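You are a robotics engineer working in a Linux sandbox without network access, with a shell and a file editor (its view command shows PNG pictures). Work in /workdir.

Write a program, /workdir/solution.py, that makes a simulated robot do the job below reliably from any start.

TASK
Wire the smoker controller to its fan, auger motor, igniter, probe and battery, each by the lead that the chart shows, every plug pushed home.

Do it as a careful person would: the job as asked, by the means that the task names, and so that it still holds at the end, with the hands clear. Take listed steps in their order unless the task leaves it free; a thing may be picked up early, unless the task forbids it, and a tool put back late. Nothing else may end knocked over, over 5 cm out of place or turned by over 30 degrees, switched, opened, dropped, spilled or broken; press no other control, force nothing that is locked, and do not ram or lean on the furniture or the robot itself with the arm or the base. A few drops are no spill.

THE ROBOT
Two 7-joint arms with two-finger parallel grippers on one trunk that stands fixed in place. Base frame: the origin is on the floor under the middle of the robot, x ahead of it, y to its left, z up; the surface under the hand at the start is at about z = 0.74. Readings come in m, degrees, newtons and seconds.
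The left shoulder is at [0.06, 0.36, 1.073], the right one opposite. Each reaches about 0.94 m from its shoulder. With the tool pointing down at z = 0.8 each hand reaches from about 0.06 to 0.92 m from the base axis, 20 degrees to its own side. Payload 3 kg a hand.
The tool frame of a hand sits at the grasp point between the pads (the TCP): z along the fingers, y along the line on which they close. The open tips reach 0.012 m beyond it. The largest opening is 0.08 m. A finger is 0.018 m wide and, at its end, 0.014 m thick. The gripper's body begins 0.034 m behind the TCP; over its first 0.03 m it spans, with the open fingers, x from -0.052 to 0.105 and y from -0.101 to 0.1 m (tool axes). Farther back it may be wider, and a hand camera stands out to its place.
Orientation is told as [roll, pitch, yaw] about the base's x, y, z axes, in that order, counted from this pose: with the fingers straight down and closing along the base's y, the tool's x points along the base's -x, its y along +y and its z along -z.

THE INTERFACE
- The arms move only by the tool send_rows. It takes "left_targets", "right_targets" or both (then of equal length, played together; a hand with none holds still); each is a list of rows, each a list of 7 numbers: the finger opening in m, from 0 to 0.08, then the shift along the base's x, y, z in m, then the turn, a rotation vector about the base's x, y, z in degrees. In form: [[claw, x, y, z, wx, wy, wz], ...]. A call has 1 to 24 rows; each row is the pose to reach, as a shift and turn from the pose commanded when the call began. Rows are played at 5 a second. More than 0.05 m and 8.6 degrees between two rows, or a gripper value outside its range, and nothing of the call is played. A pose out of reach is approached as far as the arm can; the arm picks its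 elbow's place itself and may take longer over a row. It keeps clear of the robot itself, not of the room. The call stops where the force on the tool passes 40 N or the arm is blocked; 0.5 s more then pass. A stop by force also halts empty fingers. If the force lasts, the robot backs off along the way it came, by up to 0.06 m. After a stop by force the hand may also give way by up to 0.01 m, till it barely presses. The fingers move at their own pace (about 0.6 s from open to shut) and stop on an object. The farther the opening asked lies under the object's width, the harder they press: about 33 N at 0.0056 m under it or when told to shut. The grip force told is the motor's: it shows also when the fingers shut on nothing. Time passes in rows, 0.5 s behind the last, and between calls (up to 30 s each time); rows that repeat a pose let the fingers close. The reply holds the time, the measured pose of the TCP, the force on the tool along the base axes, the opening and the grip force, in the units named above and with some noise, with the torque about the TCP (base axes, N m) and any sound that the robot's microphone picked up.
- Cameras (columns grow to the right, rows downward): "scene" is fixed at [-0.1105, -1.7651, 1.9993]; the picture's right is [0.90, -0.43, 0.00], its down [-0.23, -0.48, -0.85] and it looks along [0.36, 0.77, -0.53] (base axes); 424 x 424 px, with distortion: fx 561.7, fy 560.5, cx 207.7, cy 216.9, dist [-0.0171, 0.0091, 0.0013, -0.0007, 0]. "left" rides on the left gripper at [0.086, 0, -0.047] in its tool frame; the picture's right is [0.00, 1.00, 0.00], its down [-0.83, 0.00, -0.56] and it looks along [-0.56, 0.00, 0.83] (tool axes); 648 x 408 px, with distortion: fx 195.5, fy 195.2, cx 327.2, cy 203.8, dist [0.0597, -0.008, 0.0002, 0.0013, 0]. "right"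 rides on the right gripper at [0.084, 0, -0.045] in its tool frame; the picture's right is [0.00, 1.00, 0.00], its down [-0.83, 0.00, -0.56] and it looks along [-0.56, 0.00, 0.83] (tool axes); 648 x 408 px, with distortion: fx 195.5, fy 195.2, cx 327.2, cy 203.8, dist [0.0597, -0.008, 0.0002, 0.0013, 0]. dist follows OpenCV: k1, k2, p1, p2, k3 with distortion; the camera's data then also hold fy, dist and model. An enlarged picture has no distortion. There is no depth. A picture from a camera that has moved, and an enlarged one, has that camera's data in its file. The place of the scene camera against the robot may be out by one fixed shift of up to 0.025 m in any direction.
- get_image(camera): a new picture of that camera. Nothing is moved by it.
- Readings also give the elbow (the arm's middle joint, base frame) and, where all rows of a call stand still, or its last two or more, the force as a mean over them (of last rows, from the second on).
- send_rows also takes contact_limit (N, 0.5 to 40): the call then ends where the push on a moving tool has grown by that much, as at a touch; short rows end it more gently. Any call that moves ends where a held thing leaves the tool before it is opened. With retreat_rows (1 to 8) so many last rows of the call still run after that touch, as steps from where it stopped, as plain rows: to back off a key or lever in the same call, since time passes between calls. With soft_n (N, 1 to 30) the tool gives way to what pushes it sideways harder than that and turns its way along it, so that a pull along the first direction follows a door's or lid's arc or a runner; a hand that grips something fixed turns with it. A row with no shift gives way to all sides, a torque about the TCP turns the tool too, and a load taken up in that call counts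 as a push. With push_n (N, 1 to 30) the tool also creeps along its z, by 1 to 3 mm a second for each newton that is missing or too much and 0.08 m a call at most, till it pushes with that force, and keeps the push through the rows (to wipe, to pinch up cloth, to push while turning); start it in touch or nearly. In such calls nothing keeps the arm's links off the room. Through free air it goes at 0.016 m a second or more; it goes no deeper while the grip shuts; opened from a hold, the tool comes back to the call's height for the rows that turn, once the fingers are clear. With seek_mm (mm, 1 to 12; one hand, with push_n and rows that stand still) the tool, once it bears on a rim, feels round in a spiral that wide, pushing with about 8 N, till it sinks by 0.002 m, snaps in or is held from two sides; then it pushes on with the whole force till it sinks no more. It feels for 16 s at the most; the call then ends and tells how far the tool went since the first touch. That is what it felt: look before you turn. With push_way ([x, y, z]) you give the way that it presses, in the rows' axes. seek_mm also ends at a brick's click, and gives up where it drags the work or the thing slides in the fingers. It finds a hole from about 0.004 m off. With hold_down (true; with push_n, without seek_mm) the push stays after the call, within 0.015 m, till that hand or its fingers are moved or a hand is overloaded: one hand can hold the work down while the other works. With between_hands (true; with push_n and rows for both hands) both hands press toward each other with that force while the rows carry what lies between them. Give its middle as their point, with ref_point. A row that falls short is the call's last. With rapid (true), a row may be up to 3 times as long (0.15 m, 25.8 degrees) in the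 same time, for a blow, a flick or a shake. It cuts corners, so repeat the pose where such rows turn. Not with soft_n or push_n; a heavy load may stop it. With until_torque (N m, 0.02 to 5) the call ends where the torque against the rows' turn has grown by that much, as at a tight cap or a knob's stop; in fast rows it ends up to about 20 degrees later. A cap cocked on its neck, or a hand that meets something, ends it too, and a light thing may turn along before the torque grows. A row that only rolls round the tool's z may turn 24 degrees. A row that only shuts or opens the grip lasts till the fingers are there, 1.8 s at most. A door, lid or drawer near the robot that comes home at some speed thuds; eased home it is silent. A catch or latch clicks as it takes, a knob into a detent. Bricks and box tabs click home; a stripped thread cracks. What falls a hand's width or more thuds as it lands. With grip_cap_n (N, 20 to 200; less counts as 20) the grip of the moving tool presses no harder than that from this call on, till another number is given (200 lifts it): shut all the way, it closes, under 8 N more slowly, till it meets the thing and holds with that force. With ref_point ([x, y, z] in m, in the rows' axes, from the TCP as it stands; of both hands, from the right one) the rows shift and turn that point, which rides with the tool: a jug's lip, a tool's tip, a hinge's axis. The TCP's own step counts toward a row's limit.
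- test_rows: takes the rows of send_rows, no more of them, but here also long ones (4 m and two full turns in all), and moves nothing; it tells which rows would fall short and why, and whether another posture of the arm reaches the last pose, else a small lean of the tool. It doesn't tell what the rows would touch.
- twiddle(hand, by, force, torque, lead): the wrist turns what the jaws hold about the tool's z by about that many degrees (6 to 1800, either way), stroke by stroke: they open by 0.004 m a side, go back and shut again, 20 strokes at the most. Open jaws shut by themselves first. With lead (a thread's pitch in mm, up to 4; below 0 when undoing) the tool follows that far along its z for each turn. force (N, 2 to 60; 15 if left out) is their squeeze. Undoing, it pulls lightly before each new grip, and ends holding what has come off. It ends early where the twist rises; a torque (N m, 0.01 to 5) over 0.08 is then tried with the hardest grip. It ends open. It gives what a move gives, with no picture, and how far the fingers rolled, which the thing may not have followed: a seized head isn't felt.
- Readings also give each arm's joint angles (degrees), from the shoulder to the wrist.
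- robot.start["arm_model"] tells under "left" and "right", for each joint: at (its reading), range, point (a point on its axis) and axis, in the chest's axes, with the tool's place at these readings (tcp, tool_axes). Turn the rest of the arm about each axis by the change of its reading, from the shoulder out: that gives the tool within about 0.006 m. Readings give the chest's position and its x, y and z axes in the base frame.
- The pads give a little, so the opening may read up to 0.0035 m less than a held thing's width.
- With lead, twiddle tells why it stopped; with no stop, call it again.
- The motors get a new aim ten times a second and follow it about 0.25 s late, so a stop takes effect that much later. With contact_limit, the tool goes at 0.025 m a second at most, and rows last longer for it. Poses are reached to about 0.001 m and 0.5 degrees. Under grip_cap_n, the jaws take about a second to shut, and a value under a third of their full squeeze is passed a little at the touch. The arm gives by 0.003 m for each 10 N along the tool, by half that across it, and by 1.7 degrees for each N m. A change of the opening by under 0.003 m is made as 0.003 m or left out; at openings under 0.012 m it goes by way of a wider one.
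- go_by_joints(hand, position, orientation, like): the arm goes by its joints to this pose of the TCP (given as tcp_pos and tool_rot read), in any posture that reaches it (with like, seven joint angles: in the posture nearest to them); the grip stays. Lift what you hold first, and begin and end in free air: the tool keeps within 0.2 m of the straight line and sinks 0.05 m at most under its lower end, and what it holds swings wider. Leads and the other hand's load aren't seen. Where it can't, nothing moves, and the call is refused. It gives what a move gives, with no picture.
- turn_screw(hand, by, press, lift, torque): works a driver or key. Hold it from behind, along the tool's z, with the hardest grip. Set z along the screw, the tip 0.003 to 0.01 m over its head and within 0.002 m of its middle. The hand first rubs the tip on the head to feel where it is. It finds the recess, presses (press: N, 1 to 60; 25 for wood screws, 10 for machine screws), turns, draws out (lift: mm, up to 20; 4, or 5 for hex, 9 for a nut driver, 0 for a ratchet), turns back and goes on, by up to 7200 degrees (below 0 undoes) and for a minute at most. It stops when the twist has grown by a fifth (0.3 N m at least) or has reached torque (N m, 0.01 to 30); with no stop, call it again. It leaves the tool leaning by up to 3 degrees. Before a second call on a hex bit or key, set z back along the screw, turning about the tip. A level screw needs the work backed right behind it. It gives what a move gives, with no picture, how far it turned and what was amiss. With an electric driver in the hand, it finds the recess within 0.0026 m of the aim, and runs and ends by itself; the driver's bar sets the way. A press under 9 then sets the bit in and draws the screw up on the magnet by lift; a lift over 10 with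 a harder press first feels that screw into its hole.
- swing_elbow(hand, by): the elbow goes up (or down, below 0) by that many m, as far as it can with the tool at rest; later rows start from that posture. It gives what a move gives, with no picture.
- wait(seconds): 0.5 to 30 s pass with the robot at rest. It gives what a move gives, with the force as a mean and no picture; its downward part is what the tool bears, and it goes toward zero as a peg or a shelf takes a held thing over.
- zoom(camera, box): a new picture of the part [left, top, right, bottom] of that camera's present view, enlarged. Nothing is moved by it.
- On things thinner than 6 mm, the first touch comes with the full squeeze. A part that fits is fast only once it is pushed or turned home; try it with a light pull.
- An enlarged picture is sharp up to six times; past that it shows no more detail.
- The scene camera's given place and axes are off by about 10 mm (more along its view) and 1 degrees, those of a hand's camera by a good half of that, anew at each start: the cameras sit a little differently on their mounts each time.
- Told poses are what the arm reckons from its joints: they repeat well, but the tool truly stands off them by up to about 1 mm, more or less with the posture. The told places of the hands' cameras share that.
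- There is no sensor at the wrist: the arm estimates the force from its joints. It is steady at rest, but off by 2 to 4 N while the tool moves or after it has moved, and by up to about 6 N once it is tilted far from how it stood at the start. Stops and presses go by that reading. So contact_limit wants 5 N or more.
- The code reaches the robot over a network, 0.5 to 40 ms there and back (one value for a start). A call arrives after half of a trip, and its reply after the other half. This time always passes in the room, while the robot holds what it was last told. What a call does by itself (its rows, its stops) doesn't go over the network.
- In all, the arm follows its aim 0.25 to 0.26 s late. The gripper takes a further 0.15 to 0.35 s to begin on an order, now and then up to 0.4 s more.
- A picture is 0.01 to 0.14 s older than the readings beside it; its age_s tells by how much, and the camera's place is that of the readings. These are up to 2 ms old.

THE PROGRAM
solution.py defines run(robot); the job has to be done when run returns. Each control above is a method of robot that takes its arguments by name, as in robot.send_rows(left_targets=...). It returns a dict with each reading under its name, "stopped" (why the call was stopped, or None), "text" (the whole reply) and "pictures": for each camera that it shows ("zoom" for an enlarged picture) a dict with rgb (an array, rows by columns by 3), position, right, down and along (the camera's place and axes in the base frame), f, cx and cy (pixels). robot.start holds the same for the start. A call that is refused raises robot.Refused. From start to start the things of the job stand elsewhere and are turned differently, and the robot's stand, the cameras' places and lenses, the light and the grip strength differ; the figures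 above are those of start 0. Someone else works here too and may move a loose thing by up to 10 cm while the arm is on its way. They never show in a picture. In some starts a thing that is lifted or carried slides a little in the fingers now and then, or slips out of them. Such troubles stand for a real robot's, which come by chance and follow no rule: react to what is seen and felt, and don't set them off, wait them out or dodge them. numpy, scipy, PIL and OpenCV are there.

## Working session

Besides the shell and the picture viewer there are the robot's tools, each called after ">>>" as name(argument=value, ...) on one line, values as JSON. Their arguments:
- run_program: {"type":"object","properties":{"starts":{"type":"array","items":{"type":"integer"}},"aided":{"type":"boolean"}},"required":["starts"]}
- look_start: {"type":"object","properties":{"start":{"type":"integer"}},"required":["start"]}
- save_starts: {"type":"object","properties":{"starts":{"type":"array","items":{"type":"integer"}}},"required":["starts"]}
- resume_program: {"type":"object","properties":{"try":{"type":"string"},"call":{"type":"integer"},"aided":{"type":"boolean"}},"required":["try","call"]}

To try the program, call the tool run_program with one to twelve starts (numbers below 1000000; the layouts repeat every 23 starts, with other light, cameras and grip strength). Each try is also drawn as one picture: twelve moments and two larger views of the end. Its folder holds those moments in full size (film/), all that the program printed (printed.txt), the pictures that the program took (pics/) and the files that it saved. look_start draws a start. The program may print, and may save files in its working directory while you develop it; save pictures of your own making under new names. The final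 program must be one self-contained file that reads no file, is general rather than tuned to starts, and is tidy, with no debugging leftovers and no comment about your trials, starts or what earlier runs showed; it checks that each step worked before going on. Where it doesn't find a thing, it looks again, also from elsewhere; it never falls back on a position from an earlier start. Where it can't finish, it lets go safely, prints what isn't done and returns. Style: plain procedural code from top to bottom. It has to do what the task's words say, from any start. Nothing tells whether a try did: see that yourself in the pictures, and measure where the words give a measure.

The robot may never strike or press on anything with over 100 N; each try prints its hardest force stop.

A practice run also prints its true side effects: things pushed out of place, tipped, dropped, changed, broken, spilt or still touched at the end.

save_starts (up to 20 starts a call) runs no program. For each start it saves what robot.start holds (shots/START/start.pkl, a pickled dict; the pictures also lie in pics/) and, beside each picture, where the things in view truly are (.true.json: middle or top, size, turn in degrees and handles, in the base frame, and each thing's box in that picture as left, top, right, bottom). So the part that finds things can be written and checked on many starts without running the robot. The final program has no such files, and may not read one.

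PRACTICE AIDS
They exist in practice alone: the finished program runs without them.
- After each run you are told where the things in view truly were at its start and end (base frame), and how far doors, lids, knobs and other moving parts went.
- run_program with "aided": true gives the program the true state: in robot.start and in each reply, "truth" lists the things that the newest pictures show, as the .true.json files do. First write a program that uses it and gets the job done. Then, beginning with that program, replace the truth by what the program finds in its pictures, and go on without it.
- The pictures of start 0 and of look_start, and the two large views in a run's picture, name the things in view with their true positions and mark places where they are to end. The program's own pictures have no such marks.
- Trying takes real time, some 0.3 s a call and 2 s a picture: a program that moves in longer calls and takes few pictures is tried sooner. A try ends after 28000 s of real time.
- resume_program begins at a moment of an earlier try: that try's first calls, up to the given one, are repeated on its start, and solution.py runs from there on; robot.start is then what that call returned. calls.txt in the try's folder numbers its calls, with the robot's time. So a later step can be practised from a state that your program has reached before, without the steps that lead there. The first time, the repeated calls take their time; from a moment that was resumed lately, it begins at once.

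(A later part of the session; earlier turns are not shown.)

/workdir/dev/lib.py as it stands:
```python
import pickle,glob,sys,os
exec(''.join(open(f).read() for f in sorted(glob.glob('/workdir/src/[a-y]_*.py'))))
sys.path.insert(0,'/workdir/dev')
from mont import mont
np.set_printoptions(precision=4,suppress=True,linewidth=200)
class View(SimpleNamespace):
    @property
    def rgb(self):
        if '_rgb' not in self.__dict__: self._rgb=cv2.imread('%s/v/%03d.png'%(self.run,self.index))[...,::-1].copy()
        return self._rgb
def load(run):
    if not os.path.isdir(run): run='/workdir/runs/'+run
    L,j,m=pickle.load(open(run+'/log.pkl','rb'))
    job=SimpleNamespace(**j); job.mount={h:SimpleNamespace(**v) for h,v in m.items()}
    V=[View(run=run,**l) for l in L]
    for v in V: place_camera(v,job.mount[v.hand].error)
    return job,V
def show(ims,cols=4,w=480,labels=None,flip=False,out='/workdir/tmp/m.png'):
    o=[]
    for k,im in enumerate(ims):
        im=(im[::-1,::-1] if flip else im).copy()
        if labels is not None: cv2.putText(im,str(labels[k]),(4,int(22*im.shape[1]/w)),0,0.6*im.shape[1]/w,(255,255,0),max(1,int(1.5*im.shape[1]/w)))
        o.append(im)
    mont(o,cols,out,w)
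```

```bash
cd /workdir; cat dev/dry.py; python3 dev/dry.py 032_start161 "[0,1,2]" 2>&1 | tail -20
```

```text
# dry.py RUN a b : what the present planner would do on the logged surveys of a run
exec(open('/workdir/dev/lib.py').read())
exec(open('/workdir/src/z_run.py').read())
import re,time
N=['orange','red','purple','green','white']
def pp(p): o,l,u=panel_place(job,p[:3]); return '(%.3f %+.3f h%.0f)'%(o,l,p[3])
def move_lead(job,scene,g): print('  lift',N[g.lead][0],g.hand[0],pp(g.pose),'->',pp(np.r_[g.goal[:3],g.pointing]),'hand %.0f c%.2f'%(g.goal[3],g.cost),end='')
def take(job,scene,g,aim): print('  plug',g.hand[0],pp(g.pose),'o%.3f'%g.opening,'->',g.socket,'c%.2f'%g.cost,end='')
def hover_over(job,hand,p): print('  rake',hand[0],pp(p),end='')
def rise(*a): pass
def unplug(job,scene,s): print('  unplug',end='')
run=sys.argv[1]; job,V=load(run)
S=[l for l in open('/workdir/runs/%s/trace.txt'%run) if l.startswith('SURVEY')]
for n in eval(sys.argv[2]):
    l=S[n]; v=int(re.search(r' v(\d+)',l).group(1)); job.lead=N.index(l.split()[5]); job.home=dict.fromkeys(eval(re.search(r'home (\[.*?\])',l).group(1)))
    job.unplugged=[]
    job.tried,job.moves,job.misses=[],[0]*5,dict.fromkeys(HANDS,0)
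    t=time.time(); scene=map_table(job,V[v:v+4]); print(n,N[job.lead][0],[len(p) for p in scene.plugs],end='')
    g=plugging_grip(job,scene); print(' d%.2f'%(g.cost if g else np.inf),end='')
    make_room(job,scene) or advance(job,scene,0); print('  %.1fs'%(time.time()-t))
0 o [2, 2, 2, 2, 2] dinf  rake r (0.044 -0.172 h0)  1.6s
1 o [2, 2, 2, 2, 2] dinf  lift r r (0.261 +0.118 h67) -> (0.159 -0.538 h75) hand 72 c1.78  2.4s
2 o [2, 2, 2, 2, 2] dinf  lift r l (0.262 +0.186 h77) -> (0.159 +0.558 h-75) hand -70 c4.20  2.0s
```

>>> run_program(starts=[184,186,187,190,193,196,197,198,200,201,202,203])

```text
start 184: the program ran to its end; ended at 717 s after 441 calls; force stops 0; side effects: none; picture: runs/033_start184/film.png
truly, at the start (base frame, m): orange lead middle [0.634, -0.281, 0.745]; orange plug middle [0.575, -0.388, 0.746], turned 162.0 degrees; orange plug middle [0.616, -0.395, 0.746], turned 156.0 degrees; red lead middle [0.538, 0.132, 0.743]; red plug middle [0.575, 0.245, 0.746], turned -29.0 degrees; red plug middle [0.615, 0.226, 0.747], turned -45.0 degrees; purple lead middle [0.686, -0.377, 0.744]; purple plug middle [0.69, -0.493, 0.746], turned 11.0 degrees; purple plug middle [0.733, -0.491, 0.746], turned 14.0 degrees; green lead middle [0.632, 0.239, 0.742]; green plug middle [0.667, 0.354, 0.746], turned 14.0 degrees; green plug middle [0.706, 0.334, 0.746], turned 57.0 degrees; white lead middle [0.747, -0.172, 0.742]; white plug middle [0.714, -0.057, 0.746], turned 59.0 degrees; white plug middle [0.757, -0.053, 0.746], turned 26.0 degrees
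truly, at the end (base frame, m): orange lead middle [0.683, 0.165, 0.762]; orange plug middle [0.777, 0.034, 0.786], turned -99.0 degrees; orange plug middle [0.777, 0.295, 0.786], turned -160.0 degrees; red lead middle [0.668, 0.073, 0.763]; red plug middle [0.777, 0.165, 0.786], turned -77.0 degrees; red plug middle [0.777, -0.008, 0.786], turned 28.0 degrees; purple lead middle [0.666, -0.166, 0.762]; purple plug middle [0.777, -0.24, 0.786], turned -101.0 degrees; purple plug middle [0.777, -0.092, 0.786], turned -99.0 degrees; green lead middle [0.686, -0.185, 0.769]; green plug middle [0.777, -0.05, 0.786], turned 93.0 degrees; green plug middle [0.777, -0.325, 0.786], turned 88.0 degrees; white lead middle [0.689, -0.278, 0.769]; white plug middle [0.777, -0.134, 0.786], turned -88.0 degrees; white plug middle [0.777, -0.422, 0.786], turned -80.0 degrees; wiring chart middle [1.07, -0.134, 0.873], turned -86.0 degrees
All five leads are plugged in at both ends.

start 186: the program ran to its end; ended at 761 s after 456 calls; force stops 1, the hardest at 40 N; side effects: none; picture: runs/033_start186/film.png
truly, at the start (base frame, m): orange lead middle [0.697, -0.02, 0.744]; orange plug middle [0.615, -0.11, 0.746], turned 151.0 degrees; orange plug middle [0.655, -0.129, 0.747], turned 148.0 degrees; red lead middle [0.65, 0.189, 0.742]; red plug middle [0.591, 0.291, 0.746], turned -164.0 degrees; red plug middle [0.631, 0.309, 0.746], turned 45.0 degrees; purple lead middle [0.642, -0.114, 0.746]; purple plug middle [0.662, -0.229, 0.746], turned -162.0 degrees; purple plug middle [0.704, -0.214, 0.746], turned -165.0 degrees; green lead middle [0.658, 0.366, 0.742]; green plug middle [0.634, 0.485, 0.746], turned 15.0 degrees; green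 plug middle [0.678, 0.483, 0.746], turned 17.0 degrees; white lead middle [0.724, -0.003, 0.743]; white plug middle [0.697, 0.105, 0.747], turned -23.0 degrees; white plug middle [0.769, 0.12, 0.746], turned 119.0 degrees
truly, at the end (base frame, m): orange lead middle [0.683, 0.315, 0.764]; orange plug middle [0.777, 0.184, 0.786], turned -91.0 degrees; orange plug middle [0.777, 0.445, 0.786], turned -102.0 degrees; red lead middle [0.669, 0.237, 0.764]; red plug middle [0.777, 0.315, 0.786], turned -55.0 degrees; red plug middle [0.777, 0.142, 0.786], turned -89.0 degrees; purple lead middle [0.669, -0.036, 0.76]; purple plug middle [0.777, -0.09, 0.786], turned -94.0 degrees; purple plug middle [0.776, 0.057, 0.786], turned 93.0 degrees; green lead middle [0.685, -0.037, 0.766]; green plug middle [0.776, 0.1, 0.785], turned 59.0 degrees; green plug middle [0.777, -0.175, 0.786], turned 81.0 degrees; white lead middle [0.694, -0.13, 0.766]; white plug middle [0.777, 0.016, 0.785], turned 85.0 degrees; white plug middle [0.777, -0.272, 0.786], turned 87.0 degrees; wiring chart middle [1.064, 0.0, 0.873], turned -95.0 degrees
All five leads are plugged in at both ends.

start 187: the program ran to its end; ended at 826 s after 491 calls; force stops 0; side effects: none; picture: runs/033_start187/film.png
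truly, at the start (base frame, m): orange lead middle [0.673, -0.029, 0.743]; orange plug middle [0.627, -0.141, 0.746], turned 170.0 degrees; orange plug middle [0.666, -0.146, 0.746], turned 164.0 degrees; red lead middle [0.596, 0.18, 0.742]; red plug middle [0.584, 0.299, 0.746], turned 148.0 degrees; red plug middle [0.628, 0.296, 0.746], turned 63.0 degrees; purple lead middle [0.734, -0.156, 0.743]; purple plug middle [0.709, -0.235, 0.746], turned 114.0 degrees; purple plug middle [0.745, -0.26, 0.746], turned 138.0 degrees; green lead middle [0.727, 0.254, 0.742]; green plug middle [0.691, 0.368, 0.746], turned 61.0 degrees; green plug middle [0.735, 0.373, 0.746], turned 27.0 degrees; white lead middle [0.707, -0.015, 0.745]; white plug middle [0.622, 0.066, 0.747], turned -130.0 degrees; white plug middle [0.675, 0.107, 0.747], turned -138.0 degrees
truly, at the end (base frame, m): orange lead middle [0.683, 0.314, 0.764]; orange plug middle [0.777, 0.184, 0.786], turned -90.0 degrees; orange plug middle [0.777, 0.445, 0.786], turned 92.0 degrees; red lead middle [0.672, 0.235, 0.769]; red plug middle [0.776, 0.315, 0.785], turned -85.0 degrees; red plug middle [0.776, 0.142, 0.785], turned -87.0 degrees; purple lead middle [0.696, 0.021, 0.763]; purple plug middle [0.777, 0.058, 0.786], turned -82.0 degrees; purple plug middle [0.777, -0.09, 0.786], turned 28.0 degrees; green lead middle [0.687, -0.037, 0.765]; green plug middle [0.777, 0.1, 0.786], turned -88.0 degrees; green plug middle [0.777, -0.175, 0.786], turned -19.0 degrees; white lead middle [0.691, -0.128, 0.769]; white plug middle [0.777, 0.016, 0.786], turned 89.0 degrees; white plug middle [0.777, -0.272, 0.786], turned -81.0 degrees; wiring chart middle [1.065, 0.173, 0.873], turned -87.0 degrees
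All five leads are plugged in at both ends.

start 190: the program ran to its end; ended at 820 s after 489 calls; force stops 0; side effects: none; picture: runs/033_start190/film.png
truly, at the start (base frame, m): orange lead middle [0.579, -0.037, 0.742]; orange plug middle [0.578, -0.157, 0.746], turned 87.0 degrees; orange plug middle [0.621, -0.149, 0.746], turned -177.0 degrees; red lead middle [0.555, 0.254, 0.742]; red plug middle [0.578, 0.372, 0.746], turned -9.0 degrees; red plug middle [0.619, 0.356, 0.746], turned -5.0 degrees; purple lead middle [0.699, -0.179, 0.742]; purple plug middle [0.695, -0.299, 0.746], turned 85.0 degrees; purple plug middle [0.738, -0.292, 0.746], turned -179.0 degrees; green lead middle [0.679, 0.403, 0.742]; green plug middle [0.622, 0.509, 0.746], turned 71.0 degrees; green plug middle [0.664, 0.522, 0.746], turned 38.0 degrees; white lead middle [0.676, 0.111, 0.742]; white plug middle [0.652, 0.228, 0.746], turned 54.0 degrees; white plug middle [0.696, 0.229, 0.746], turned 21.0 degrees
truly, at the end (base frame, m): orange lead middle [0.682, 0.365, 0.764]; orange plug middle [0.777, 0.234, 0.786], turned -92.0 degrees; orange plug middle [0.777, 0.495, 0.786], turned 140.0 degrees; red lead middle [0.668, 0.28, 0.764]; red plug middle [0.777, 0.365, 0.786], turned -88.0 degrees; red plug middle [0.777, 0.192, 0.786], turned -76.0 degrees; purple lead middle [0.666, 0.035, 0.762]; purple plug middle [0.777, -0.04, 0.786], turned -93.0 degrees; purple plug middle [0.777, 0.108, 0.786], turned -144.0 degrees; green lead middle [0.69, 0.011, 0.769]; green plug middle [0.777, 0.15, 0.786], turned 90.0 degrees; green plug middle [0.777, -0.125, 0.786], turned -86.0 degrees; white lead middle [0.689, -0.079, 0.775];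 white plug middle [0.777, -0.222, 0.786], turned -94.0 degrees; white plug middle [0.777, 0.066, 0.786], turned 93.0 degrees; wiring chart middle [1.07, 0.063, 0.873], turned -96.0 degrees
All five leads are plugged in at both ends.

start 193: the program ran to its end; ended at 757 s after 455 calls; force stops 0; side effects: none; picture: runs/033_start193/film.png
truly, at the start (base frame, m): orange lead middle [0.714, -0.053, 0.743]; orange plug middle [0.626, -0.133, 0.747], turned -100.0 degrees; orange plug middle [0.66, -0.16, 0.746], turned 133.0 degrees; red lead middle [0.657, 0.225, 0.743]; red plug middle [0.6, 0.328, 0.747], turned -13.0 degrees; red plug middle [0.642, 0.342, 0.746], turned 39.0 degrees; purple lead middle [0.62, -0.141, 0.742]; purple plug middle [0.586, -0.256, 0.746], turned 56.0 degrees; purple plug middle [0.63, -0.261, 0.746], turned 161.0 degrees; green lead middle [0.6, 0.362, 0.742]; green plug middle [0.608, 0.482, 0.746], turned 38.0 degrees; green plug middle [0.65, 0.471, 0.746], turned 51.0 degrees; white lead middle [0.753, 0.034, 0.747]; white plug middle [0.697, 0.133, 0.747], turned 123.0 degrees; white plug middle [0.735, 0.155, 0.746], turned 30.0 degrees
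truly, at the end (base frame, m): orange lead middle [0.685, 0.319, 0.762]; orange plug middle [0.777, 0.184, 0.786], turned -91.0 degrees; orange plug middle [0.777, 0.445, 0.786], turned 91.0 degrees; red lead middle [0.668, 0.23, 0.763]; red plug middle [0.777, 0.315, 0.786], turned -88.0 degrees; red plug middle [0.777, 0.142, 0.786], turned -79.0 degrees; purple lead middle [0.667, -0.015, 0.759]; purple plug middle [0.777, -0.09, 0.786], turned 123.0 degrees; purple plug middle [0.777, 0.058, 0.786], turned -133.0 degrees; green lead middle [0.686, -0.037, 0.766]; green plug middle [0.777, 0.1, 0.786], turned -87.0 degrees; green plug middle [0.777, -0.175, 0.786], turned 78.0 degrees; white lead middle [0.69, -0.127, 0.767]; white plug middle [0.777, 0.016, 0.786], turned -35.0 degrees; white plug middle [0.777, -0.272, 0.786], turned 73.0 degrees; wiring chart middle [1.082, 0.167, 0.873], turned -93.0 degrees
All five leads are plugged in at both ends.

start 196: the program ran to its end; ended at 1228 s after 703 calls; force stops 0; side effects: none; picture: runs/033_start196/film.png
truly, at the start (base frame, m): orange lead middle [0.613, -0.026, 0.742]; orange plug middle [0.6, -0.145, 0.746], turned 90.0 degrees; orange plug middle [0.644, -0.142, 0.746], turned 178.0 degrees; red lead middle [0.603, 0.144, 0.742]; red plug middle [0.628, 0.261, 0.746], turned 145.0 degrees; red plug middle [0.669, 0.244, 0.746], turned 4.0 degrees; purple lead middle [0.739, -0.209, 0.742]; purple plug middle [0.672, -0.303, 0.746], turned 3.0 degrees; purple plug middle [0.709, -0.328, 0.746], turned 141.0 degrees; green lead middle [0.681, 0.322, 0.742]; green plug middle [0.605, 0.414, 0.746], turned 79.0 degrees; green plug middle [0.643, 0.436, 0.746],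 turned 63.0 degrees; white lead middle [0.754, -0.051, 0.743]; white plug middle [0.706, 0.046, 0.746], turned -151.0 degrees; white plug middle [0.743, 0.071, 0.746], turned -150.0 degrees
truly, at the end (base frame, m): orange lead middle [0.683, 0.265, 0.763]; orange plug middle [0.777, 0.134, 0.786], turned -91.0 degrees; orange plug middle [0.776, 0.395, 0.785], turned -123.0 degrees; red lead middle [0.669, 0.178, 0.763]; red plug middle [0.777, 0.265, 0.786], turned 88.0 degrees; red plug middle [0.776, 0.092, 0.786], turned 177.0 degrees; purple lead middle [0.668, -0.053, 0.766]; purple plug middle [0.776, 0.008, 0.785], turned -76.0 degrees; purple plug middle [0.777, -0.14, 0.786], turned -84.0 degrees; green lead middle [0.684, -0.084, 0.775]; green plug middle [0.777, 0.05, 0.786], turned -89.0 degrees; green plug middle [0.777, -0.225, 0.786], turned -80.0 degrees; white lead middle [0.712, -0.184, 0.775]; white plug middle [0.777, -0.322, 0.786], turned 88.0 degrees; white plug middle [0.777, -0.034, 0.786], turned 86.0 degrees; wiring chart middle [1.053, 0.102, 0.873], turned -84.0 degrees
All five leads are plugged in at both ends.

start 197: the program ran to its end; ended at 732 s after 451 calls; force stops 1, the hardest at 40 N; side effects: none; picture: runs/033_start197/film.png
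truly, at the start (base frame, m): orange lead middle [0.616, -0.054, 0.742]; orange plug middle [0.554, -0.131, 0.746], turned 64.0 degrees; orange plug middle [0.597, -0.14, 0.746], turned 163.0 degrees; red lead middle [0.617, 0.136, 0.742]; red plug middle [0.628, 0.256, 0.746], turned 137.0 degrees; red plug middle [0.67, 0.244, 0.746], turned 52.0 degrees; purple lead middle [0.641, -0.181, 0.743]; purple plug middle [0.651, -0.303, 0.746], turned -174.0 degrees; purple plug middle [0.692, -0.287, 0.746], turned -164.0 degrees; green lead middle [0.743, 0.258, 0.742]; green plug middle [0.701, 0.37, 0.746], turned 64.0 degrees; green plug middle [0.744, 0.378, 0.746], turned 30.0 degrees; white lead middle [0.66, -0.095, 0.744]; white plug middle [0.628, 0.021, 0.747], turned -71.0 degrees; white plug middle [0.668, 0.003, 0.747], turned 173.0 degrees
truly, at the end (base frame, m): orange lead middle [0.692, 0.269, 0.758]; orange plug middle [0.777, 0.134, 0.786], turned 93.0 degrees; orange plug middle [0.777, 0.395, 0.786], turned -92.0 degrees; red lead middle [0.673, 0.17, 0.772]; red plug middle [0.777, 0.265, 0.786], turned 90.0 degrees; red plug middle [0.777, 0.092, 0.786], turned 89.0 degrees; purple lead middle [0.666, -0.059, 0.761]; purple plug middle [0.777, -0.14, 0.786], turned -89.0 degrees; purple plug middle [0.776, 0.008, 0.785], turned -112.0 degrees; green lead middle [0.686, -0.085, 0.768]; green plug middle [0.777, 0.05, 0.786], turned 90.0 degrees; green plug middle [0.777, -0.225, 0.786], turned 87.0 degrees; white lead middle [0.693, -0.183, 0.768]; white plug middle [0.777, -0.034, 0.786], turned -79.0 degrees; white plug middle [0.777, -0.322, 0.786], turned 55.0 degrees; wiring chart middle [1.072, -0.029, 0.873], turned -96.0 degrees
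All five leads are plugged in at both ends.

start 198: the program ran to its end; ended at 1990 s after 1038 calls; force stops 0; side effects: none; picture: runs/033_start198/film.png
truly, at the start (base frame, m): orange lead middle [0.686, -0.153, 0.742]; orange plug middle [0.596, -0.232, 0.746], turned 13.0 degrees; orange plug middle [0.631, -0.259, 0.746], turned 137.0 degrees; red lead middle [0.665, 0.132, 0.743]; red plug middle [0.598, 0.234, 0.746], turned 158.0 degrees; red plug middle [0.63, 0.24, 0.747], turned -8.0 degrees; purple lead middle [0.664, -0.266, 0.744]; purple plug middle [0.609, -0.375, 0.746], turned -5.0 degrees; purple plug middle [0.652, -0.381, 0.746], turned 161.0 degrees; green lead middle [0.704, 0.249, 0.744]; green plug middle [0.711, 0.367, 0.746], turned -13.0 degrees; green plug middle [0.754, 0.358, 0.746], turned -16.0 degrees; white lead middle [0.743, -0.12, 0.747]; white plug middle [0.68, -0.028, 0.746], turned 44.0 degrees; white plug middle [0.715, -0.002, 0.746], turned 38.0 degrees
truly, at the end (base frame, m): orange lead middle [0.683, 0.164, 0.764]; orange plug middle [0.777, 0.034, 0.786], turned -91.0 degrees; orange plug middle [0.777, 0.295, 0.786], turned 92.0 degrees; red lead middle [0.668, 0.079, 0.762]; red plug middle [0.777, 0.165, 0.786], turned 90.0 degrees; red plug middle [0.776, -0.008, 0.785], turned 49.0 degrees; purple lead middle [0.668, -0.153, 0.761]; purple plug middle [0.777, -0.24, 0.786], turned -100.0 degrees; purple plug middle [0.777, -0.092, 0.786], turned -95.0 degrees; green lead middle [0.625, -0.347, 0.747]; green plug middle [0.642, -0.331, 0.748], turned 73.0 degrees; green plug middle [0.591, -0.248, 0.747], turned 167.0 degrees; white lead middle [0.629, -0.543, 0.743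]; white plug middle [0.586, -0.42, 0.747], turned 25.0 degrees; white plug middle [0.681, -0.438, 0.746], turned -177.0 degrees
Not done: PROBE, POWER (the PROBE lead could not be plugged in).

start 200: the program ran to its end; ended at 1053 s after 632 calls; force stops 0; side effects: none; picture: runs/033_start200/film.png
truly, at the start (base frame, m): orange lead middle [0.683, -0.079, 0.744]; orange plug middle [0.602, -0.161, 0.746], turned 150.0 degrees; orange plug middle [0.638, -0.195, 0.747], turned 162.0 degrees; red lead middle [0.668, 0.212, 0.742]; red plug middle [0.627, 0.325, 0.746], turned 168.0 degrees; red plug middle [0.671, 0.332, 0.746], turned 24.0 degrees; purple lead middle [0.693, -0.266, 0.744]; purple plug middle [0.677, -0.382, 0.746], turned 179.0 degrees; purple plug middle [0.719, -0.384, 0.746], turned -176.0 degrees; green lead middle [0.695, 0.343, 0.742]; green plug middle [0.686, 0.465, 0.746], turned 11.0 degrees; green plug middle [0.724, 0.443, 0.746], turned -20.0 degrees; white lead middle [0.664, -0.106, 0.747]; white plug middle [0.634, 0.01, 0.746], turned 14.0 degrees; white plug middle [0.694, 0.003, 0.746], turned -21.0 degrees
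truly, at the end (base frame, m): orange lead middle [0.683, 0.264, 0.764]; orange plug middle [0.777, 0.134, 0.786], turned -94.0 degrees; orange plug middle [0.777, 0.395, 0.786], turned -99.0 degrees; red lead middle [0.678, 0.188, 0.769]; red plug middle [0.777, 0.265, 0.786], turned 89.0 degrees; red plug middle [0.777, 0.092, 0.786], turned -90.0 degrees; purple lead middle [0.666, -0.069, 0.762]; purple plug middle [0.777, -0.14, 0.786], turned -100.0 degrees; purple plug middle [0.777, 0.008, 0.786], turned -110.0 degrees; green lead middle [0.686, -0.091, 0.77]; green plug middle [0.777, 0.05, 0.786], turned -85.0 degrees; green plug middle [0.777, -0.225, 0.786], turned 80.0 degrees; white lead middle [0.69, -0.178, 0.769]; white plug middle [0.777, -0.034, 0.786], turned 86.0 degrees; white plug middle [0.777, -0.322, 0.786], turned -88.0 degrees
All five leads are plugged in at both ends.

start 201: the program ran to its end; ended at 719 s after 435 calls; force stops 0; side effects: none; picture: runs/033_start201/film.png
truly, at the start (base frame, m): orange lead middle [0.637, -0.005, 0.743]; orange plug middle [0.585, -0.118, 0.746], turned 160.0 degrees; orange plug middle [0.688, -0.126, 0.747], turned -75.0 degrees; red lead middle [0.623, 0.371, 0.742]; red plug middle [0.612, 0.49, 0.746], turned 162.0 degrees; red plug middle [0.656, 0.486, 0.746], turned 22.0 degrees; purple lead middle [0.703, -0.092, 0.744]; purple plug middle [0.7, -0.215, 0.746], turned 47.0 degrees; purple plug middle [0.734, -0.189, 0.746], turned -147.0 degrees; green lead middle [0.751, 0.423, 0.742]; green plug middle [0.706, 0.528, 0.746], turned 47.0 degrees; green plug middle [0.747, 0.545, 0.746], turned 36.0 degrees; white lead middle [0.673, 0.005, 0.743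]; white plug middle [0.649, 0.118, 0.747], turned -135.0 degrees; white plug middle [0.696, 0.126, 0.746], turned 7.0 degrees
truly, at the end (base frame, m): orange lead middle [0.683, 0.365, 0.764]; orange plug middle [0.777, 0.234, 0.786], turned -94.0 degrees; orange plug middle [0.777, 0.495, 0.786], turned 100.0 degrees; red lead middle [0.668, 0.28, 0.764]; red plug middle [0.777, 0.365, 0.786], turned -87.0 degrees; red plug middle [0.777, 0.192, 0.786], turned 25.0 degrees; purple lead middle [0.674, 0.058, 0.759]; purple plug middle [0.777, -0.04, 0.786], turned -106.0 degrees; purple plug middle [0.777, 0.108, 0.786], turned -94.0 degrees; green lead middle [0.687, 0.016, 0.764]; green plug middle [0.777, 0.15, 0.786], turned -86.0 degrees; green plug middle [0.777, -0.125, 0.786], turned 37.0 degrees; white lead middle [0.691, -0.078, 0.769]; white plug middle [0.777, -0.222, 0.786], turned -110.0 degrees; white plug middle [0.776, 0.066, 0.785], turned 111.0 degrees; wiring chart middle [1.065, 0.199, 0.873], turned -84.0 degrees
All five leads are plugged in at both ends.

start 202: the program ran to its end; ended at 853 s after 505 calls; force stops 0; side effects: none; picture: runs/033_start202/film.png
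truly, at the start (base frame, m): orange lead middle [0.604, -0.185, 0.742]; orange plug middle [0.581, -0.302, 0.746], turned 76.0 degrees; orange plug middle [0.625, -0.303, 0.746], turned 172.0 degrees; red lead middle [0.646, 0.292, 0.742]; red plug middle [0.623, 0.409, 0.746], turned 168.0 degrees; red plug middle [0.667, 0.41, 0.746], turned 28.0 degrees; purple lead middle [0.725, -0.139, 0.742]; purple plug middle [0.703, -0.257, 0.746], turned 89.0 degrees; purple plug middle [0.747, -0.257, 0.746], turned 174.0 degrees; green lead middle [0.747, 0.279, 0.742]; green plug middle [0.706, 0.391, 0.746], turned 64.0 degrees; green plug middle [0.749, 0.399, 0.746], turned 30.0 degrees; white lead middle [0.734, -0.006, 0.744]; white plug middle [0.677, 0.095, 0.746], turned 32.0 degrees; white plug middle [0.719, 0.11, 0.746], turned 146.0 degrees
truly, at the end (base frame, m): orange lead middle [0.685, 0.264, 0.763]; orange plug middle [0.777, 0.134, 0.786], turned 91.0 degrees; orange plug middle [0.776, 0.395, 0.786], turned -88.0 degrees; red lead middle [0.668, 0.178, 0.764]; red plug middle [0.777, 0.265, 0.786], turned -90.0 degrees; red plug middle [0.777, 0.092, 0.786], turned 90.0 degrees; purple lead middle [0.666, -0.066, 0.762]; purple plug middle [0.777, -0.14, 0.786], turned -93.0 degrees; purple plug middle [0.776, 0.008, 0.786], turned -114.0 degrees; green lead middle [0.685, -0.086, 0.769]; green plug middle [0.777, 0.05, 0.786], turned -90.0 degrees; green plug middle [0.776, -0.225, 0.786], turned 121.0 degrees; white lead middle [0.688, -0.177, 0.77]; white plug middle [0.777, -0.034, 0.786], turned -89.0 degrees; white plug middle [0.777, -0.322, 0.786], turned -129.0 degrees; wiring chart middle [1.049, 0.102, 0.873], turned -87.0 degrees
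All five leads are plugged in at both ends.

start 203: the program ran to its end; ended at 690 s after 429 calls; force stops 0; side effects: none; picture: runs/033_start203/film.png
truly, at the start (base frame, m): orange lead middle [0.675, 0.045, 0.742]; orange plug middle [0.611, -0.057, 0.746], turned 73.0 degrees; orange plug middle [0.652, -0.072, 0.747], turned 129.0 degrees; red lead middle [0.633, 0.289, 0.742]; red plug middle [0.579, 0.396, 0.746], turned 174.0 degrees; red plug middle [0.621, 0.408, 0.746], turned 32.0 degrees; purple lead middle [0.662, -0.173, 0.742]; purple plug middle [0.682, -0.291, 0.746], turned 57.0 degrees; purple plug middle [0.724, -0.277, 0.746], turned -177.0 degrees; green lead middle [0.647, 0.433, 0.742]; green plug middle [0.627, 0.555, 0.746], turned 3.0 degrees; green plug middle [0.669, 0.541, 0.746], turned -9.0 degrees; white lead middle [0.742, 0.099, 0.747]; white plug middle [0.68, 0.196, 0.747], turned 102.0 degrees; white plug middle [0.719, 0.217, 0.746], turned 30.0 degrees
truly, at the end (base frame, m): orange lead middle [0.683, 0.365, 0.762]; orange plug middle [0.776, 0.234, 0.785], turned -113.0 degrees; orange plug middle [0.777, 0.495, 0.786], turned 131.0 degrees; red lead middle [0.668, 0.277, 0.761]; red plug middle [0.777, 0.365, 0.786], turned -83.0 degrees; red plug middle [0.777, 0.192, 0.786], turned -80.0 degrees; purple lead middle [0.666, 0.036, 0.761]; purple plug middle [0.777, -0.04, 0.786], turned -94.0 degrees; purple plug middle [0.777, 0.108, 0.786], turned -115.0 degrees; green lead middle [0.687, 0.01, 0.768]; green plug middle [0.777, 0.15, 0.786], turned -88.0 degrees; green plug middle [0.777, -0.125, 0.786], turned -77.0 degrees; white lead middle [0.687, -0.077, 0.77];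 white plug middle [0.777, 0.066, 0.786], turned -91.0 degrees; white plug middle [0.777, -0.222, 0.786], turned 79.0 degrees
All five leads are plugged in at both ends.
```

```bash
cd /workdir; cp -r src src_v8; python3 dev/brief.py 033_start198 | cut -c1-330
```

```text
0 #41 o: | make g R s=0.22 c0.72
1 #59 o: | make r R s=0.23 c1.11
2 #77 o: | make w R s=0.20 c2.13
3 #95 o: | make p R s=0.22 c1.75
4 #113 o: dinf | adva o L s=0.22 c0.74
5 #131 o: d1.39 | wire o L body c1.39 ->5 v61 p15(-4.1)! p23(-2.3)
6 #152 o: d0.00 | wire o L body c0.00 ->0 v67 p15(3.6)! p23(3.7 -0.1 -1.7)
7 #174 r: d10.12 | adva r R s=0.23 c0.84 H15 w=0.0030 z=7.8
8 #192 r: d0.32 | wire r R body c0.32 ->1 v79 p15(-3.9) S23(3.6) 9s! p23(4.0)
9 #218 r: d0.44 | wire r L body c0.44 ->6 v85 p15(1.6 -0.2 -2.0)! p23(1.8 -0.2 -2.1)
10 #239 p: d8.74 | adva p R s=0.23 c0.29
11 #257 p: d0.07 | wire p R body c0.07 ->3 v97 p15(-3.1) S23(1.9 -0.8 1.8)! p23(2.0 -0.7 1.8)
12 #283 p: d0.00 | wire p R body c0.00 ->7 v103 p15(2.8)! p23(2.9)
13 #304 g: | make w R s=0.23 c0.41
14 #322 g: RAKE green True (0.074 -0.326 h-0) #322
15 #333 g: RAKE green False #333 dinf | adva g R s=0.04 c3.92 SHAKE r #347 v120
16 #356 g: RAKE green False #356 d5.37 | adva g R s=0.17 c1.82 Ur
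17 #376 g: dinf | adva g R s=0.21 c1.19 H24 w=0.0029 z=17.1
18 #395 g: dinf | adva g R s=0.20 c1.40
19 #413 g: dinf | adva g R s=0.20 c1.49
20 #431 g: dinf | adva g R s=0.20 c1.29 Ur
21 #451 g: dinf | adva g R s=0.20 c1.50
22 #469 g: dinf | adva g R s=0.20 c1.73
23 #487 g: dinf | adva g R s=0.19 c1.84 Ur
24 #507 g: dinf | adva g R s=0.19 c1.53
25 #525 g: dinf | adva g R s=0.19 c1.76
26 #543 g: dinf | adva g R s=0.19 c2.06
27 #561 g: dinf | adva g R s=0.20 c1.88 H9 w=0.0030 z=2.1 Ur
28 #581 g: dinf | adva g R s=0.19 c1.65
29 #599 g: dinf | adva g R s=0.19 c1.96
30 #617 g: dinf | adva g R s=0.19 c2.16
31 #635 g: dinf | adva g R s=0.19 c2.23 w=0.0019 z=0.1 Ur
32 #655 g: dinf | adva g R s=0.18 c1.88 H12 w=0.0029 z=4.5
33 #673 g: dinf | adva g R s=0.20 c1.71
34 #691 g: dinf | adva g R s=0.20 c2.29
35 #709 g: dinf | adva g R s=0.20 c2.27 Ur
36 #729 g: dinf | adva g R s=0.20 c1.93
37 #747 g: dinf | adva g R s=0.20 c2.08
38 #765 g: dinf | adva g R s=0.19 c2.40 Ur
39 #785 g: dinf | adva g R s=0.20 c2.39
40 #803 g: dinf | adva g R s=0.19 c2.01
41 #821 g: dinf | adva g R s=0.20 c2.17 Ur
42 #841 g: dinf | adva g R s=0.20 c2.37
43 #859 g: dinf | adva g R s=0.20 c2.44
44 #877 g: dinf | adva g R s=0.18 c2.34 H12 w=0.0026 z=4.5
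45 #895 g: dinf | adva g R s=0.20 c2.36 H6 Ur
46 #915 g: dinf | adva g R s=0.20 c2.45 H9 w=0.0027 z=2.3
47 #933 g: dinf | adva g R s=0.19 c2.65
48 #951 g: dinf | adva g R s=0.20 c2.17 Ur
49 #971 g: dinf | adva g R s=0.20 c2.52
50 #989 g: dinf | adva g R s=0.19 c2.80 H6
51 #1007 g: dinf | adva g R s=0.20 c2.74
52 #1025 g: dinf | adva g R s=0.19 c2.29 H6 Not done: PROBE, POWER (the PROBE lead could not be plugged in).
```

```bash
cd /workdir; python3 dev/seq.py 033_start198 12 21 1.8 0.1 -0.66 && echo ok
```

```text
53 surveys
ok
```

View /workdir/tmp/m.png

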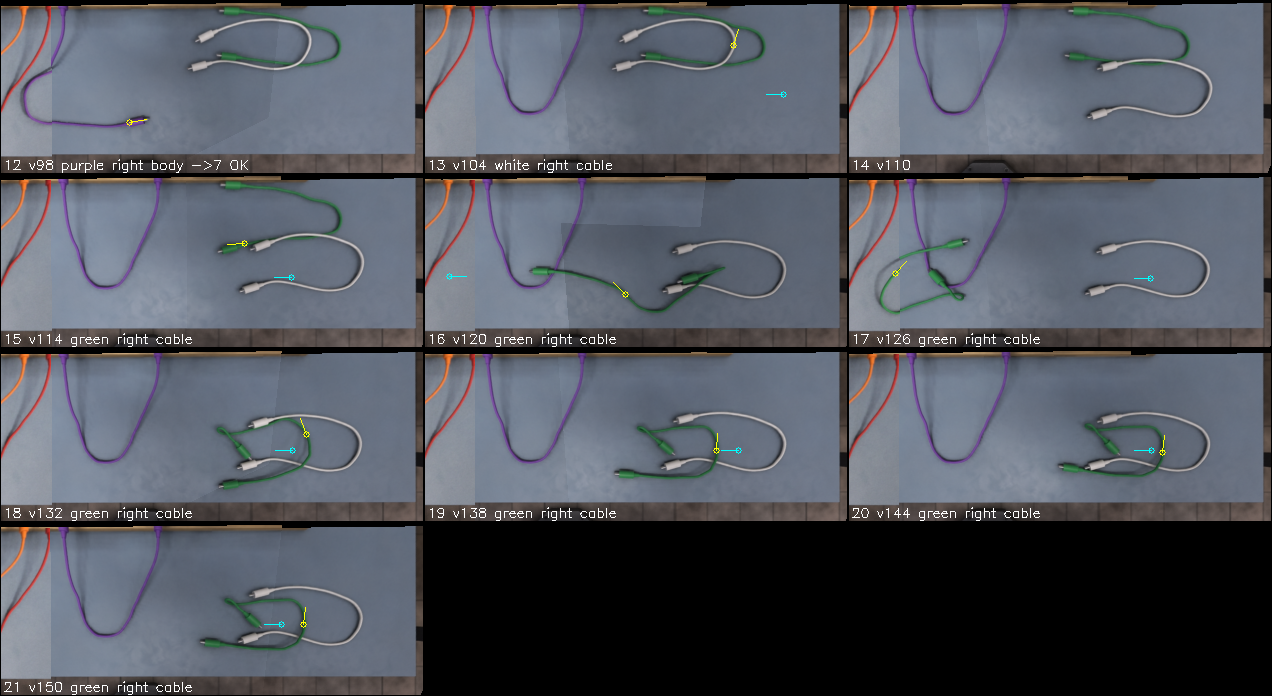

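```bash
cd /workdir; for s in 196 200; do echo == $s; python3 dev/brief.py 033_start$s | cut -c1-260; done; for s in 184 186 187 190 193 197 201 202 203; do echo == $s; python3 dev/brief.py 033_start$s | grep -E '!!|SHAKE|R23|LOST|w=0.00[01]|False|UNPL|FAIL' | cut -c1-300; done
```

```text
== 196

0 #41 o: | make r R s=0.23 c0.80
1 #59 o: | make g L s=0.23 c1.98
2 #77 o: d9.68 | adva o L s=0.23 c0.46
3 #95 o: d0.15 | wire o L body c0.15 ->5 v49 p15(-8.3) S23(1.5 -0.7 -3.5) 7s! p23(1.7 -0.7 -3.3)
4 #121 o: d0.00 | wire o L body c0.00 ->0 v55 p15(-1.1) p23(0.9 -0.3 -1.6)! p26(1.0 -0.4 -1.7)
5 #143 r: d6.72 | adva r R s=0.22 c0.84 Ur
6 #163 r: d0.33 | wire r R body c0.33 ->1 v67 p15(-5.3) S23(0.3 -1.5 6.8) 15s p23(0.7 -1.1 6.8) p27(1.2 -1.0 6.8) R23(3.4 -2.0 4.4)! p23(3.5 -2.0 4.4) move failed rise {'right': array([ 1., -3., 4., 0., 1., 0.])}
7 #192 r: d0.56 | wire r L body c0.56 ->6 v73 p15(-2.3)! p23(-1.2 -0.6 -1.6)
8 #213 p: | make g R s=0.23 c0.38
9 #231 p: | make w L s=0.21 c3.75 w=0.0032 z=0.3
10 #249 p: dinf | adva p L s=0.23 c3.05 w=0.0032 z=0.1
11 #267 p: | make w R s=0.23 c1.60 w=0.0032 z=-0.4
12 #285 p: dinf | adva p R s=0.19 c2.34 w=0.0032 z=-0.5
13 #303 p: | make w R s=0.14 c3.52 w=0.0036 z=-0.2
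14 #322 p: dinf | adva p R s=0.22 c1.84 H6 w=0.0032 z=-0.4
15 #340 p: | make w R s=0.14 c2.50 w=0.0032 z=-0.5
16 #359 p: dinf | adva p R s=0.23 c2.92 w=0.0026 z=2.2
17 #377 p: d0.15 | wire p R body c0.15 ->7 v133 p15(-0.6) p23(4.1)! p23(4.2)
18 #399 p: d0.00 | wire p R body c0.00 ->3 v139 p15(-0.1 -1.1 2.0) p23(1.4 -1.1 1.7) p27(1.5 -1.0 1.7) R23(3.9 -1.2 -2.2)! p23(3.9 -1.1 -2.2)
19 #423 g: d0.06 | wire g R body c0.06 ->8 v145 p15(-0.1 -1.6 0.6) p23(3.8)! p26(3.8)
20 #445 g: d0.00 | wire g R body c0.00 ->2 v151 p15(-1.9) p23(2.1)! p23(2.1)
21 #467 w: dinf | adva w R s=0.23 c0.54
22 #485 w: d0.58 | wire w R body c0.58 ->9 v163 p15(-2.7) p23(-2.6) p27(1.9) R23(0.7 -1.1 -1.9) R23(4.8 -1.5 3.5) S23(1.9 -1.1 2.7) 7s p23(2.2 -1.2 2.6) p27(2.5 -1.0 2.2) R23(0.6) R23(6.2 -0.9 6.9) !!#512 stopped in row 5 (right hand): the held thing left the 
23 #523 w: dinf | adva w R s=0.22 c0.76 w=0.0020 z=-0.6 !!#530 stopped in row 8 (right hand): the force on the tool changed by as much as was asked; the  move failed carry {'right': array([ 3., 5., -102., 1., 0., 0.])} SHAKE r #535 v169
24 #544 w: dinf | adva w R s=0.18 c0.65 H6 !!#551 stopped in row 6 (right hand): the force on the tool changed by as much as was asked; the  move failed carry {'right': array([ 3., 4., -195., -0., -0., 0.])} SHAKE r #556 v174
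25 #565 w: dinf | adva w R s=0.20 c0.55 H12 w=0.0000 z=4.8 -> None
26 #577 w: dinf | adva w R s=0.19 c1.39 !!#584 stopped in row 10 (right hand): the force on the tool changed by as much as was asked; the move failed carry {'right': array([ 2., 3., -101., 0., -0., 0.])} SHAKE r #589 v184
27 #598 w: dinf | adva w R s=0.23 c0.70 H18 w=0.0024 z=11.1 !!#605 stopped in row 6 (right hand): the force on the tool changed by as much as was asked; the  move failed carry {'right': array([ 4., 2., -154., -0., -0., -0.])} move failed rise {'right': array([
28 #619 w: dinf | adva w R s=0.23 c0.66 H18 w=0.0028 z=11.3 !!#626 stopped in row 6 (right hand): the force on the tool changed by as much as was asked; the  move failed carry {'right': array([ 5., 3., -146., 0., 0., 0.])} SHAKE r #631 v194
29 #640 w: dinf | adva w R s=0.23 c0.69 H18 w=0.0028 z=11.1
30 #658 w: d0.80 | wire w R body c0.80 ->9 v205 p15(-0.3) p23(3.7)! p25(3.8)
31 #680 w: d0.31 | wire w R body c0.31 ->4 v211 p15(-0.2) p23(5.1)! p23(5.1) CHECK [0, 1, 2, 3, 4, 5, 6, 7, 8, 9] t1228 All five leads are plugged in at both ends.
== 200

0 #41 o: | make r R s=0.23 c0.80 SHAKE r #54 v32
1 #63 o: RAKE red True (0.064 -0.324 h-0) #63
2 #74 o: !!#77 stopped in row 5 (right hand): the force on the tool changed by as much as was asked; the  move failed touch_down {'right': array([ 0., -2., 12., -0., -0., 0.])} RAKE red True (0.068 -0.322 h-0) #74
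3 #84 o: | make g L s=0.21 c2.43
4 #102 o: | make o L s=0.22 c0.70
5 #120 o: d0.00 | wire o L body c0.00 ->5 v57 p15(-2.4 0.0 -1.9) p23(2.0 0.1 -1.9)! p24(4.1 0.2 -2.1)
6 #142 o: d0.00 | wire o L body c0.00 ->0 v63 p15(-2.4) p23(2.7 -0.5 -1.7)! p25(2.8 -0.5 -1.7)
7 #164 r: RAKE red True (0.060 -0.314 h-0) #164
8 #175 r: RAKE red True (0.080 -0.334 h-0) #175
9 #186 r: dinf | adva r R s=0.22 c1.13 HNone -> None
10 #195 r: dinf | adva r R s=0.20 c1.54 H48 w=0.0034 z=40.6 SHAKE r #208 v83
11 #217 r: RAKE white False #217 dinf | adva r L s=0.14 c2.75 w=0.0000 z=1.1 -> None
12 #229 r: | make p R s=0.19 c0.84
13 #247 r: | make p R s=0.19 c0.97
14 #265 r: | make w R s=0.22 c0.62
15 #283 r: dinf | adva r R s=0.14 c2.69
16 #301 r: d2.30 | wire r R body c2.30 ->1 v117 p15(-0.6) p23(2.6)! p27(2.6)
17 #324 r: d0.97 | wire r L body c0.97 ->6 v123 p15(1.2 -0.4 -1.6)! p23(2.1 -0.3 -1.8)
18 #346 p: dinf | adva p R s=0.23 c0.31
19 #364 p: d0.10 | wire p L body c0.10 ->3 v135 p15(4.5)! p23(5.0)
20 #385 p: d0.07 | wire p R body c0.07 ->7 v141 p15(1.3)! p23(1.7)
21 #406 g: dinf | adva g L s=0.22 c1.61
22 #424 g: dinf | adva g R s=0.23 c0.82
23 #443 g: d1.87 | wire g R body c1.87 !!#447 stopped in row 7 (right hand): the force on the tool changed by as much as was asked; the  move failed touch_down {'right': array([ 1., -1., 8., 0., -0., 0.])} -> None
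24 #454 g: d2.54 | adva g R s=0.20 c0.55
25 #472 g: d2.30 | wire g R body c2.30 -> None
26 #481 g: d2.92 | adva g R s=0.21 c0.79
27 #499 g: d2.54 | wire g R body c2.54 -> None
28 #508 g: d3.11 | adva g R s=0.22 c0.82
29 #526 g: d1.65 | wire g R body c1.65 ->8 v192 p15(-2.2)! p23(-1.1)
30 #547 g: d0.00 | wire g R body c0.00 ->2 v198 p15(-3.8 1.7 1.4) p23(1.1 1.6 1.3)! p25(1.4)
31 #570 w: dinf | adva w R s=0.23 c0.38
32 #588 w: d0.23 | wire w R body c0.23 ->9 v210 p15(-3.1) p23(1.5)! p26(1.6)
33 #610 w: d0.11 | wire w R body c0.11 ->4 v216 p15(-2.8 1.8 0.8) p23(2.0 1.7 1.1)! p24(2.1 1.7 1.1) CHECK [0, 1, 2, 3, 4, 5, 6, 7, 8, 9] t1053 All five leads are plugged in at both ends.
== 184
0 #41 o: RAKE red False #41 | make r R s=0.19 c2.05
== 186
1 #59 o: | make r R s=0.22 c1.60 w=0.0016 z=-0.7 -> None
4 #108 o: | make g L s=0.23 c1.67 w=0.0018 z=0.8
5 #126 o: | make o L s=0.22 c0.63 !!#130 40N move failed touch_down {'left': array([-0., -0., 2., -0., 0., -0.])}
16 #350 g: d0.17 | wire g L body c0.17 ->2 v126 p15(1.7 1.8 -1.2) p23(1.8 1.7 -1.2) p27(4.0 1.3 -2.3) R23(4.3 1.4 -6.2)! p27(4.3 1.5 -6.2)
== 187
3 #95 o: RAKE green False #95 dinf | adva o L s=0.20 c1.53 w=0.0020 z=-0.1
4 #113 o: RAKE green False #113 d2.07 | adva o L s=0.22 c0.83 w=0.0020 z=-0.2
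8 #179 o: RAKE green False #179 d0.04 | wire o L body c0.04 ->0 v75 p15(-0.5) p23(3.2)! p23(3.2)
9 #201 r: dinf | adva r R s=0.20 c2.76 w=0.0017 z=-0.3
== 190
3 #95 o: d10.37 | adva o L s=0.23 c0.45 w=0.0016 z=-0.1 -> None
10 #237 p: | make g L s=0.21 c1.33 w=0.0000 z=-0.1 -> None
== 193
17 #358 g: d0.03 | wire g R body c0.03 ->8 v130 p15(-6.3) S23(-0.1) p23(0.0) p27(0.2) R23(-1.0) R23(6.0 -1.2 5.5)! p25(6.3 -1.2 5.1)
== 197
4 #115 o: d12.69 | adva o L s=0.23 c0.49 !!#119 40N move failed touch_down {'left': array([ 1., -1., 1., -0., -0., -0.])}
8 #195 r: RAKE red False #195 d1.80 | adva r L s=0.17 c1.77 H21 w=0.0025 z=13.1 Ul
9 #215 r: RAKE red False #215 d0.91 | wire r R body c0.91 ->1 v85 p15(-2.3) p23(-2.3) p27(5.5)! p27(5.5)
13 #303 p: d0.07 | wire p R body c0.07 ->7 v109 p15(-3.4) p23(-2.1) p27(-1.7) R23(-2.3 -1.3 -2.8) R23(3.7 -1.3 3.4)! p23(3.8 -1.3 3.3)
== 201
== 202
0 #43 o: | make r R s=0.22 c0.83 w=0.0019 z=-0.4
1 #61 o: | make g L s=0.22 c3.34 w=0.0019 z=0.1
9 #213 r: dinf | adva r R s=0.23 c1.37 w=0.0019 z=-0.4
13 #293 p: dinf | adva p R s=0.22 c0.39 w=0.0018 z=-0.3
17 #373 g: dinf | adva g L s=0.23 c1.92 w=0.0016 z=-0.1
== 203
```

```bash
cd /workdir; python3 dev/brief.py 033_start196 22 22; python3 dev/seq.py 033_start196 21 30 1.8 0.1 -0.66 && echo ok
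```

```text
22 #485 w: d0.58 | wire w R body c0.58 ->9 v163 p15(-2.7) p23(-2.6) p27(1.9) R23(0.7 -1.1 -1.9) R23(4.8 -1.5 3.5) S23(1.9 -1.1 2.7) 7s p23(2.2 -1.2 2.6) p27(2.5 -1.0 2.2) R23(0.6) R23(6.2 -0.9 6.9) !!#512 stopped in row 5 (right hand): the held thing left the tool; the commanded pose is now the move failed plug_in {'right': array([ 9., 0., 4., -0., 0., 0.])}
32 surveys
ok
```

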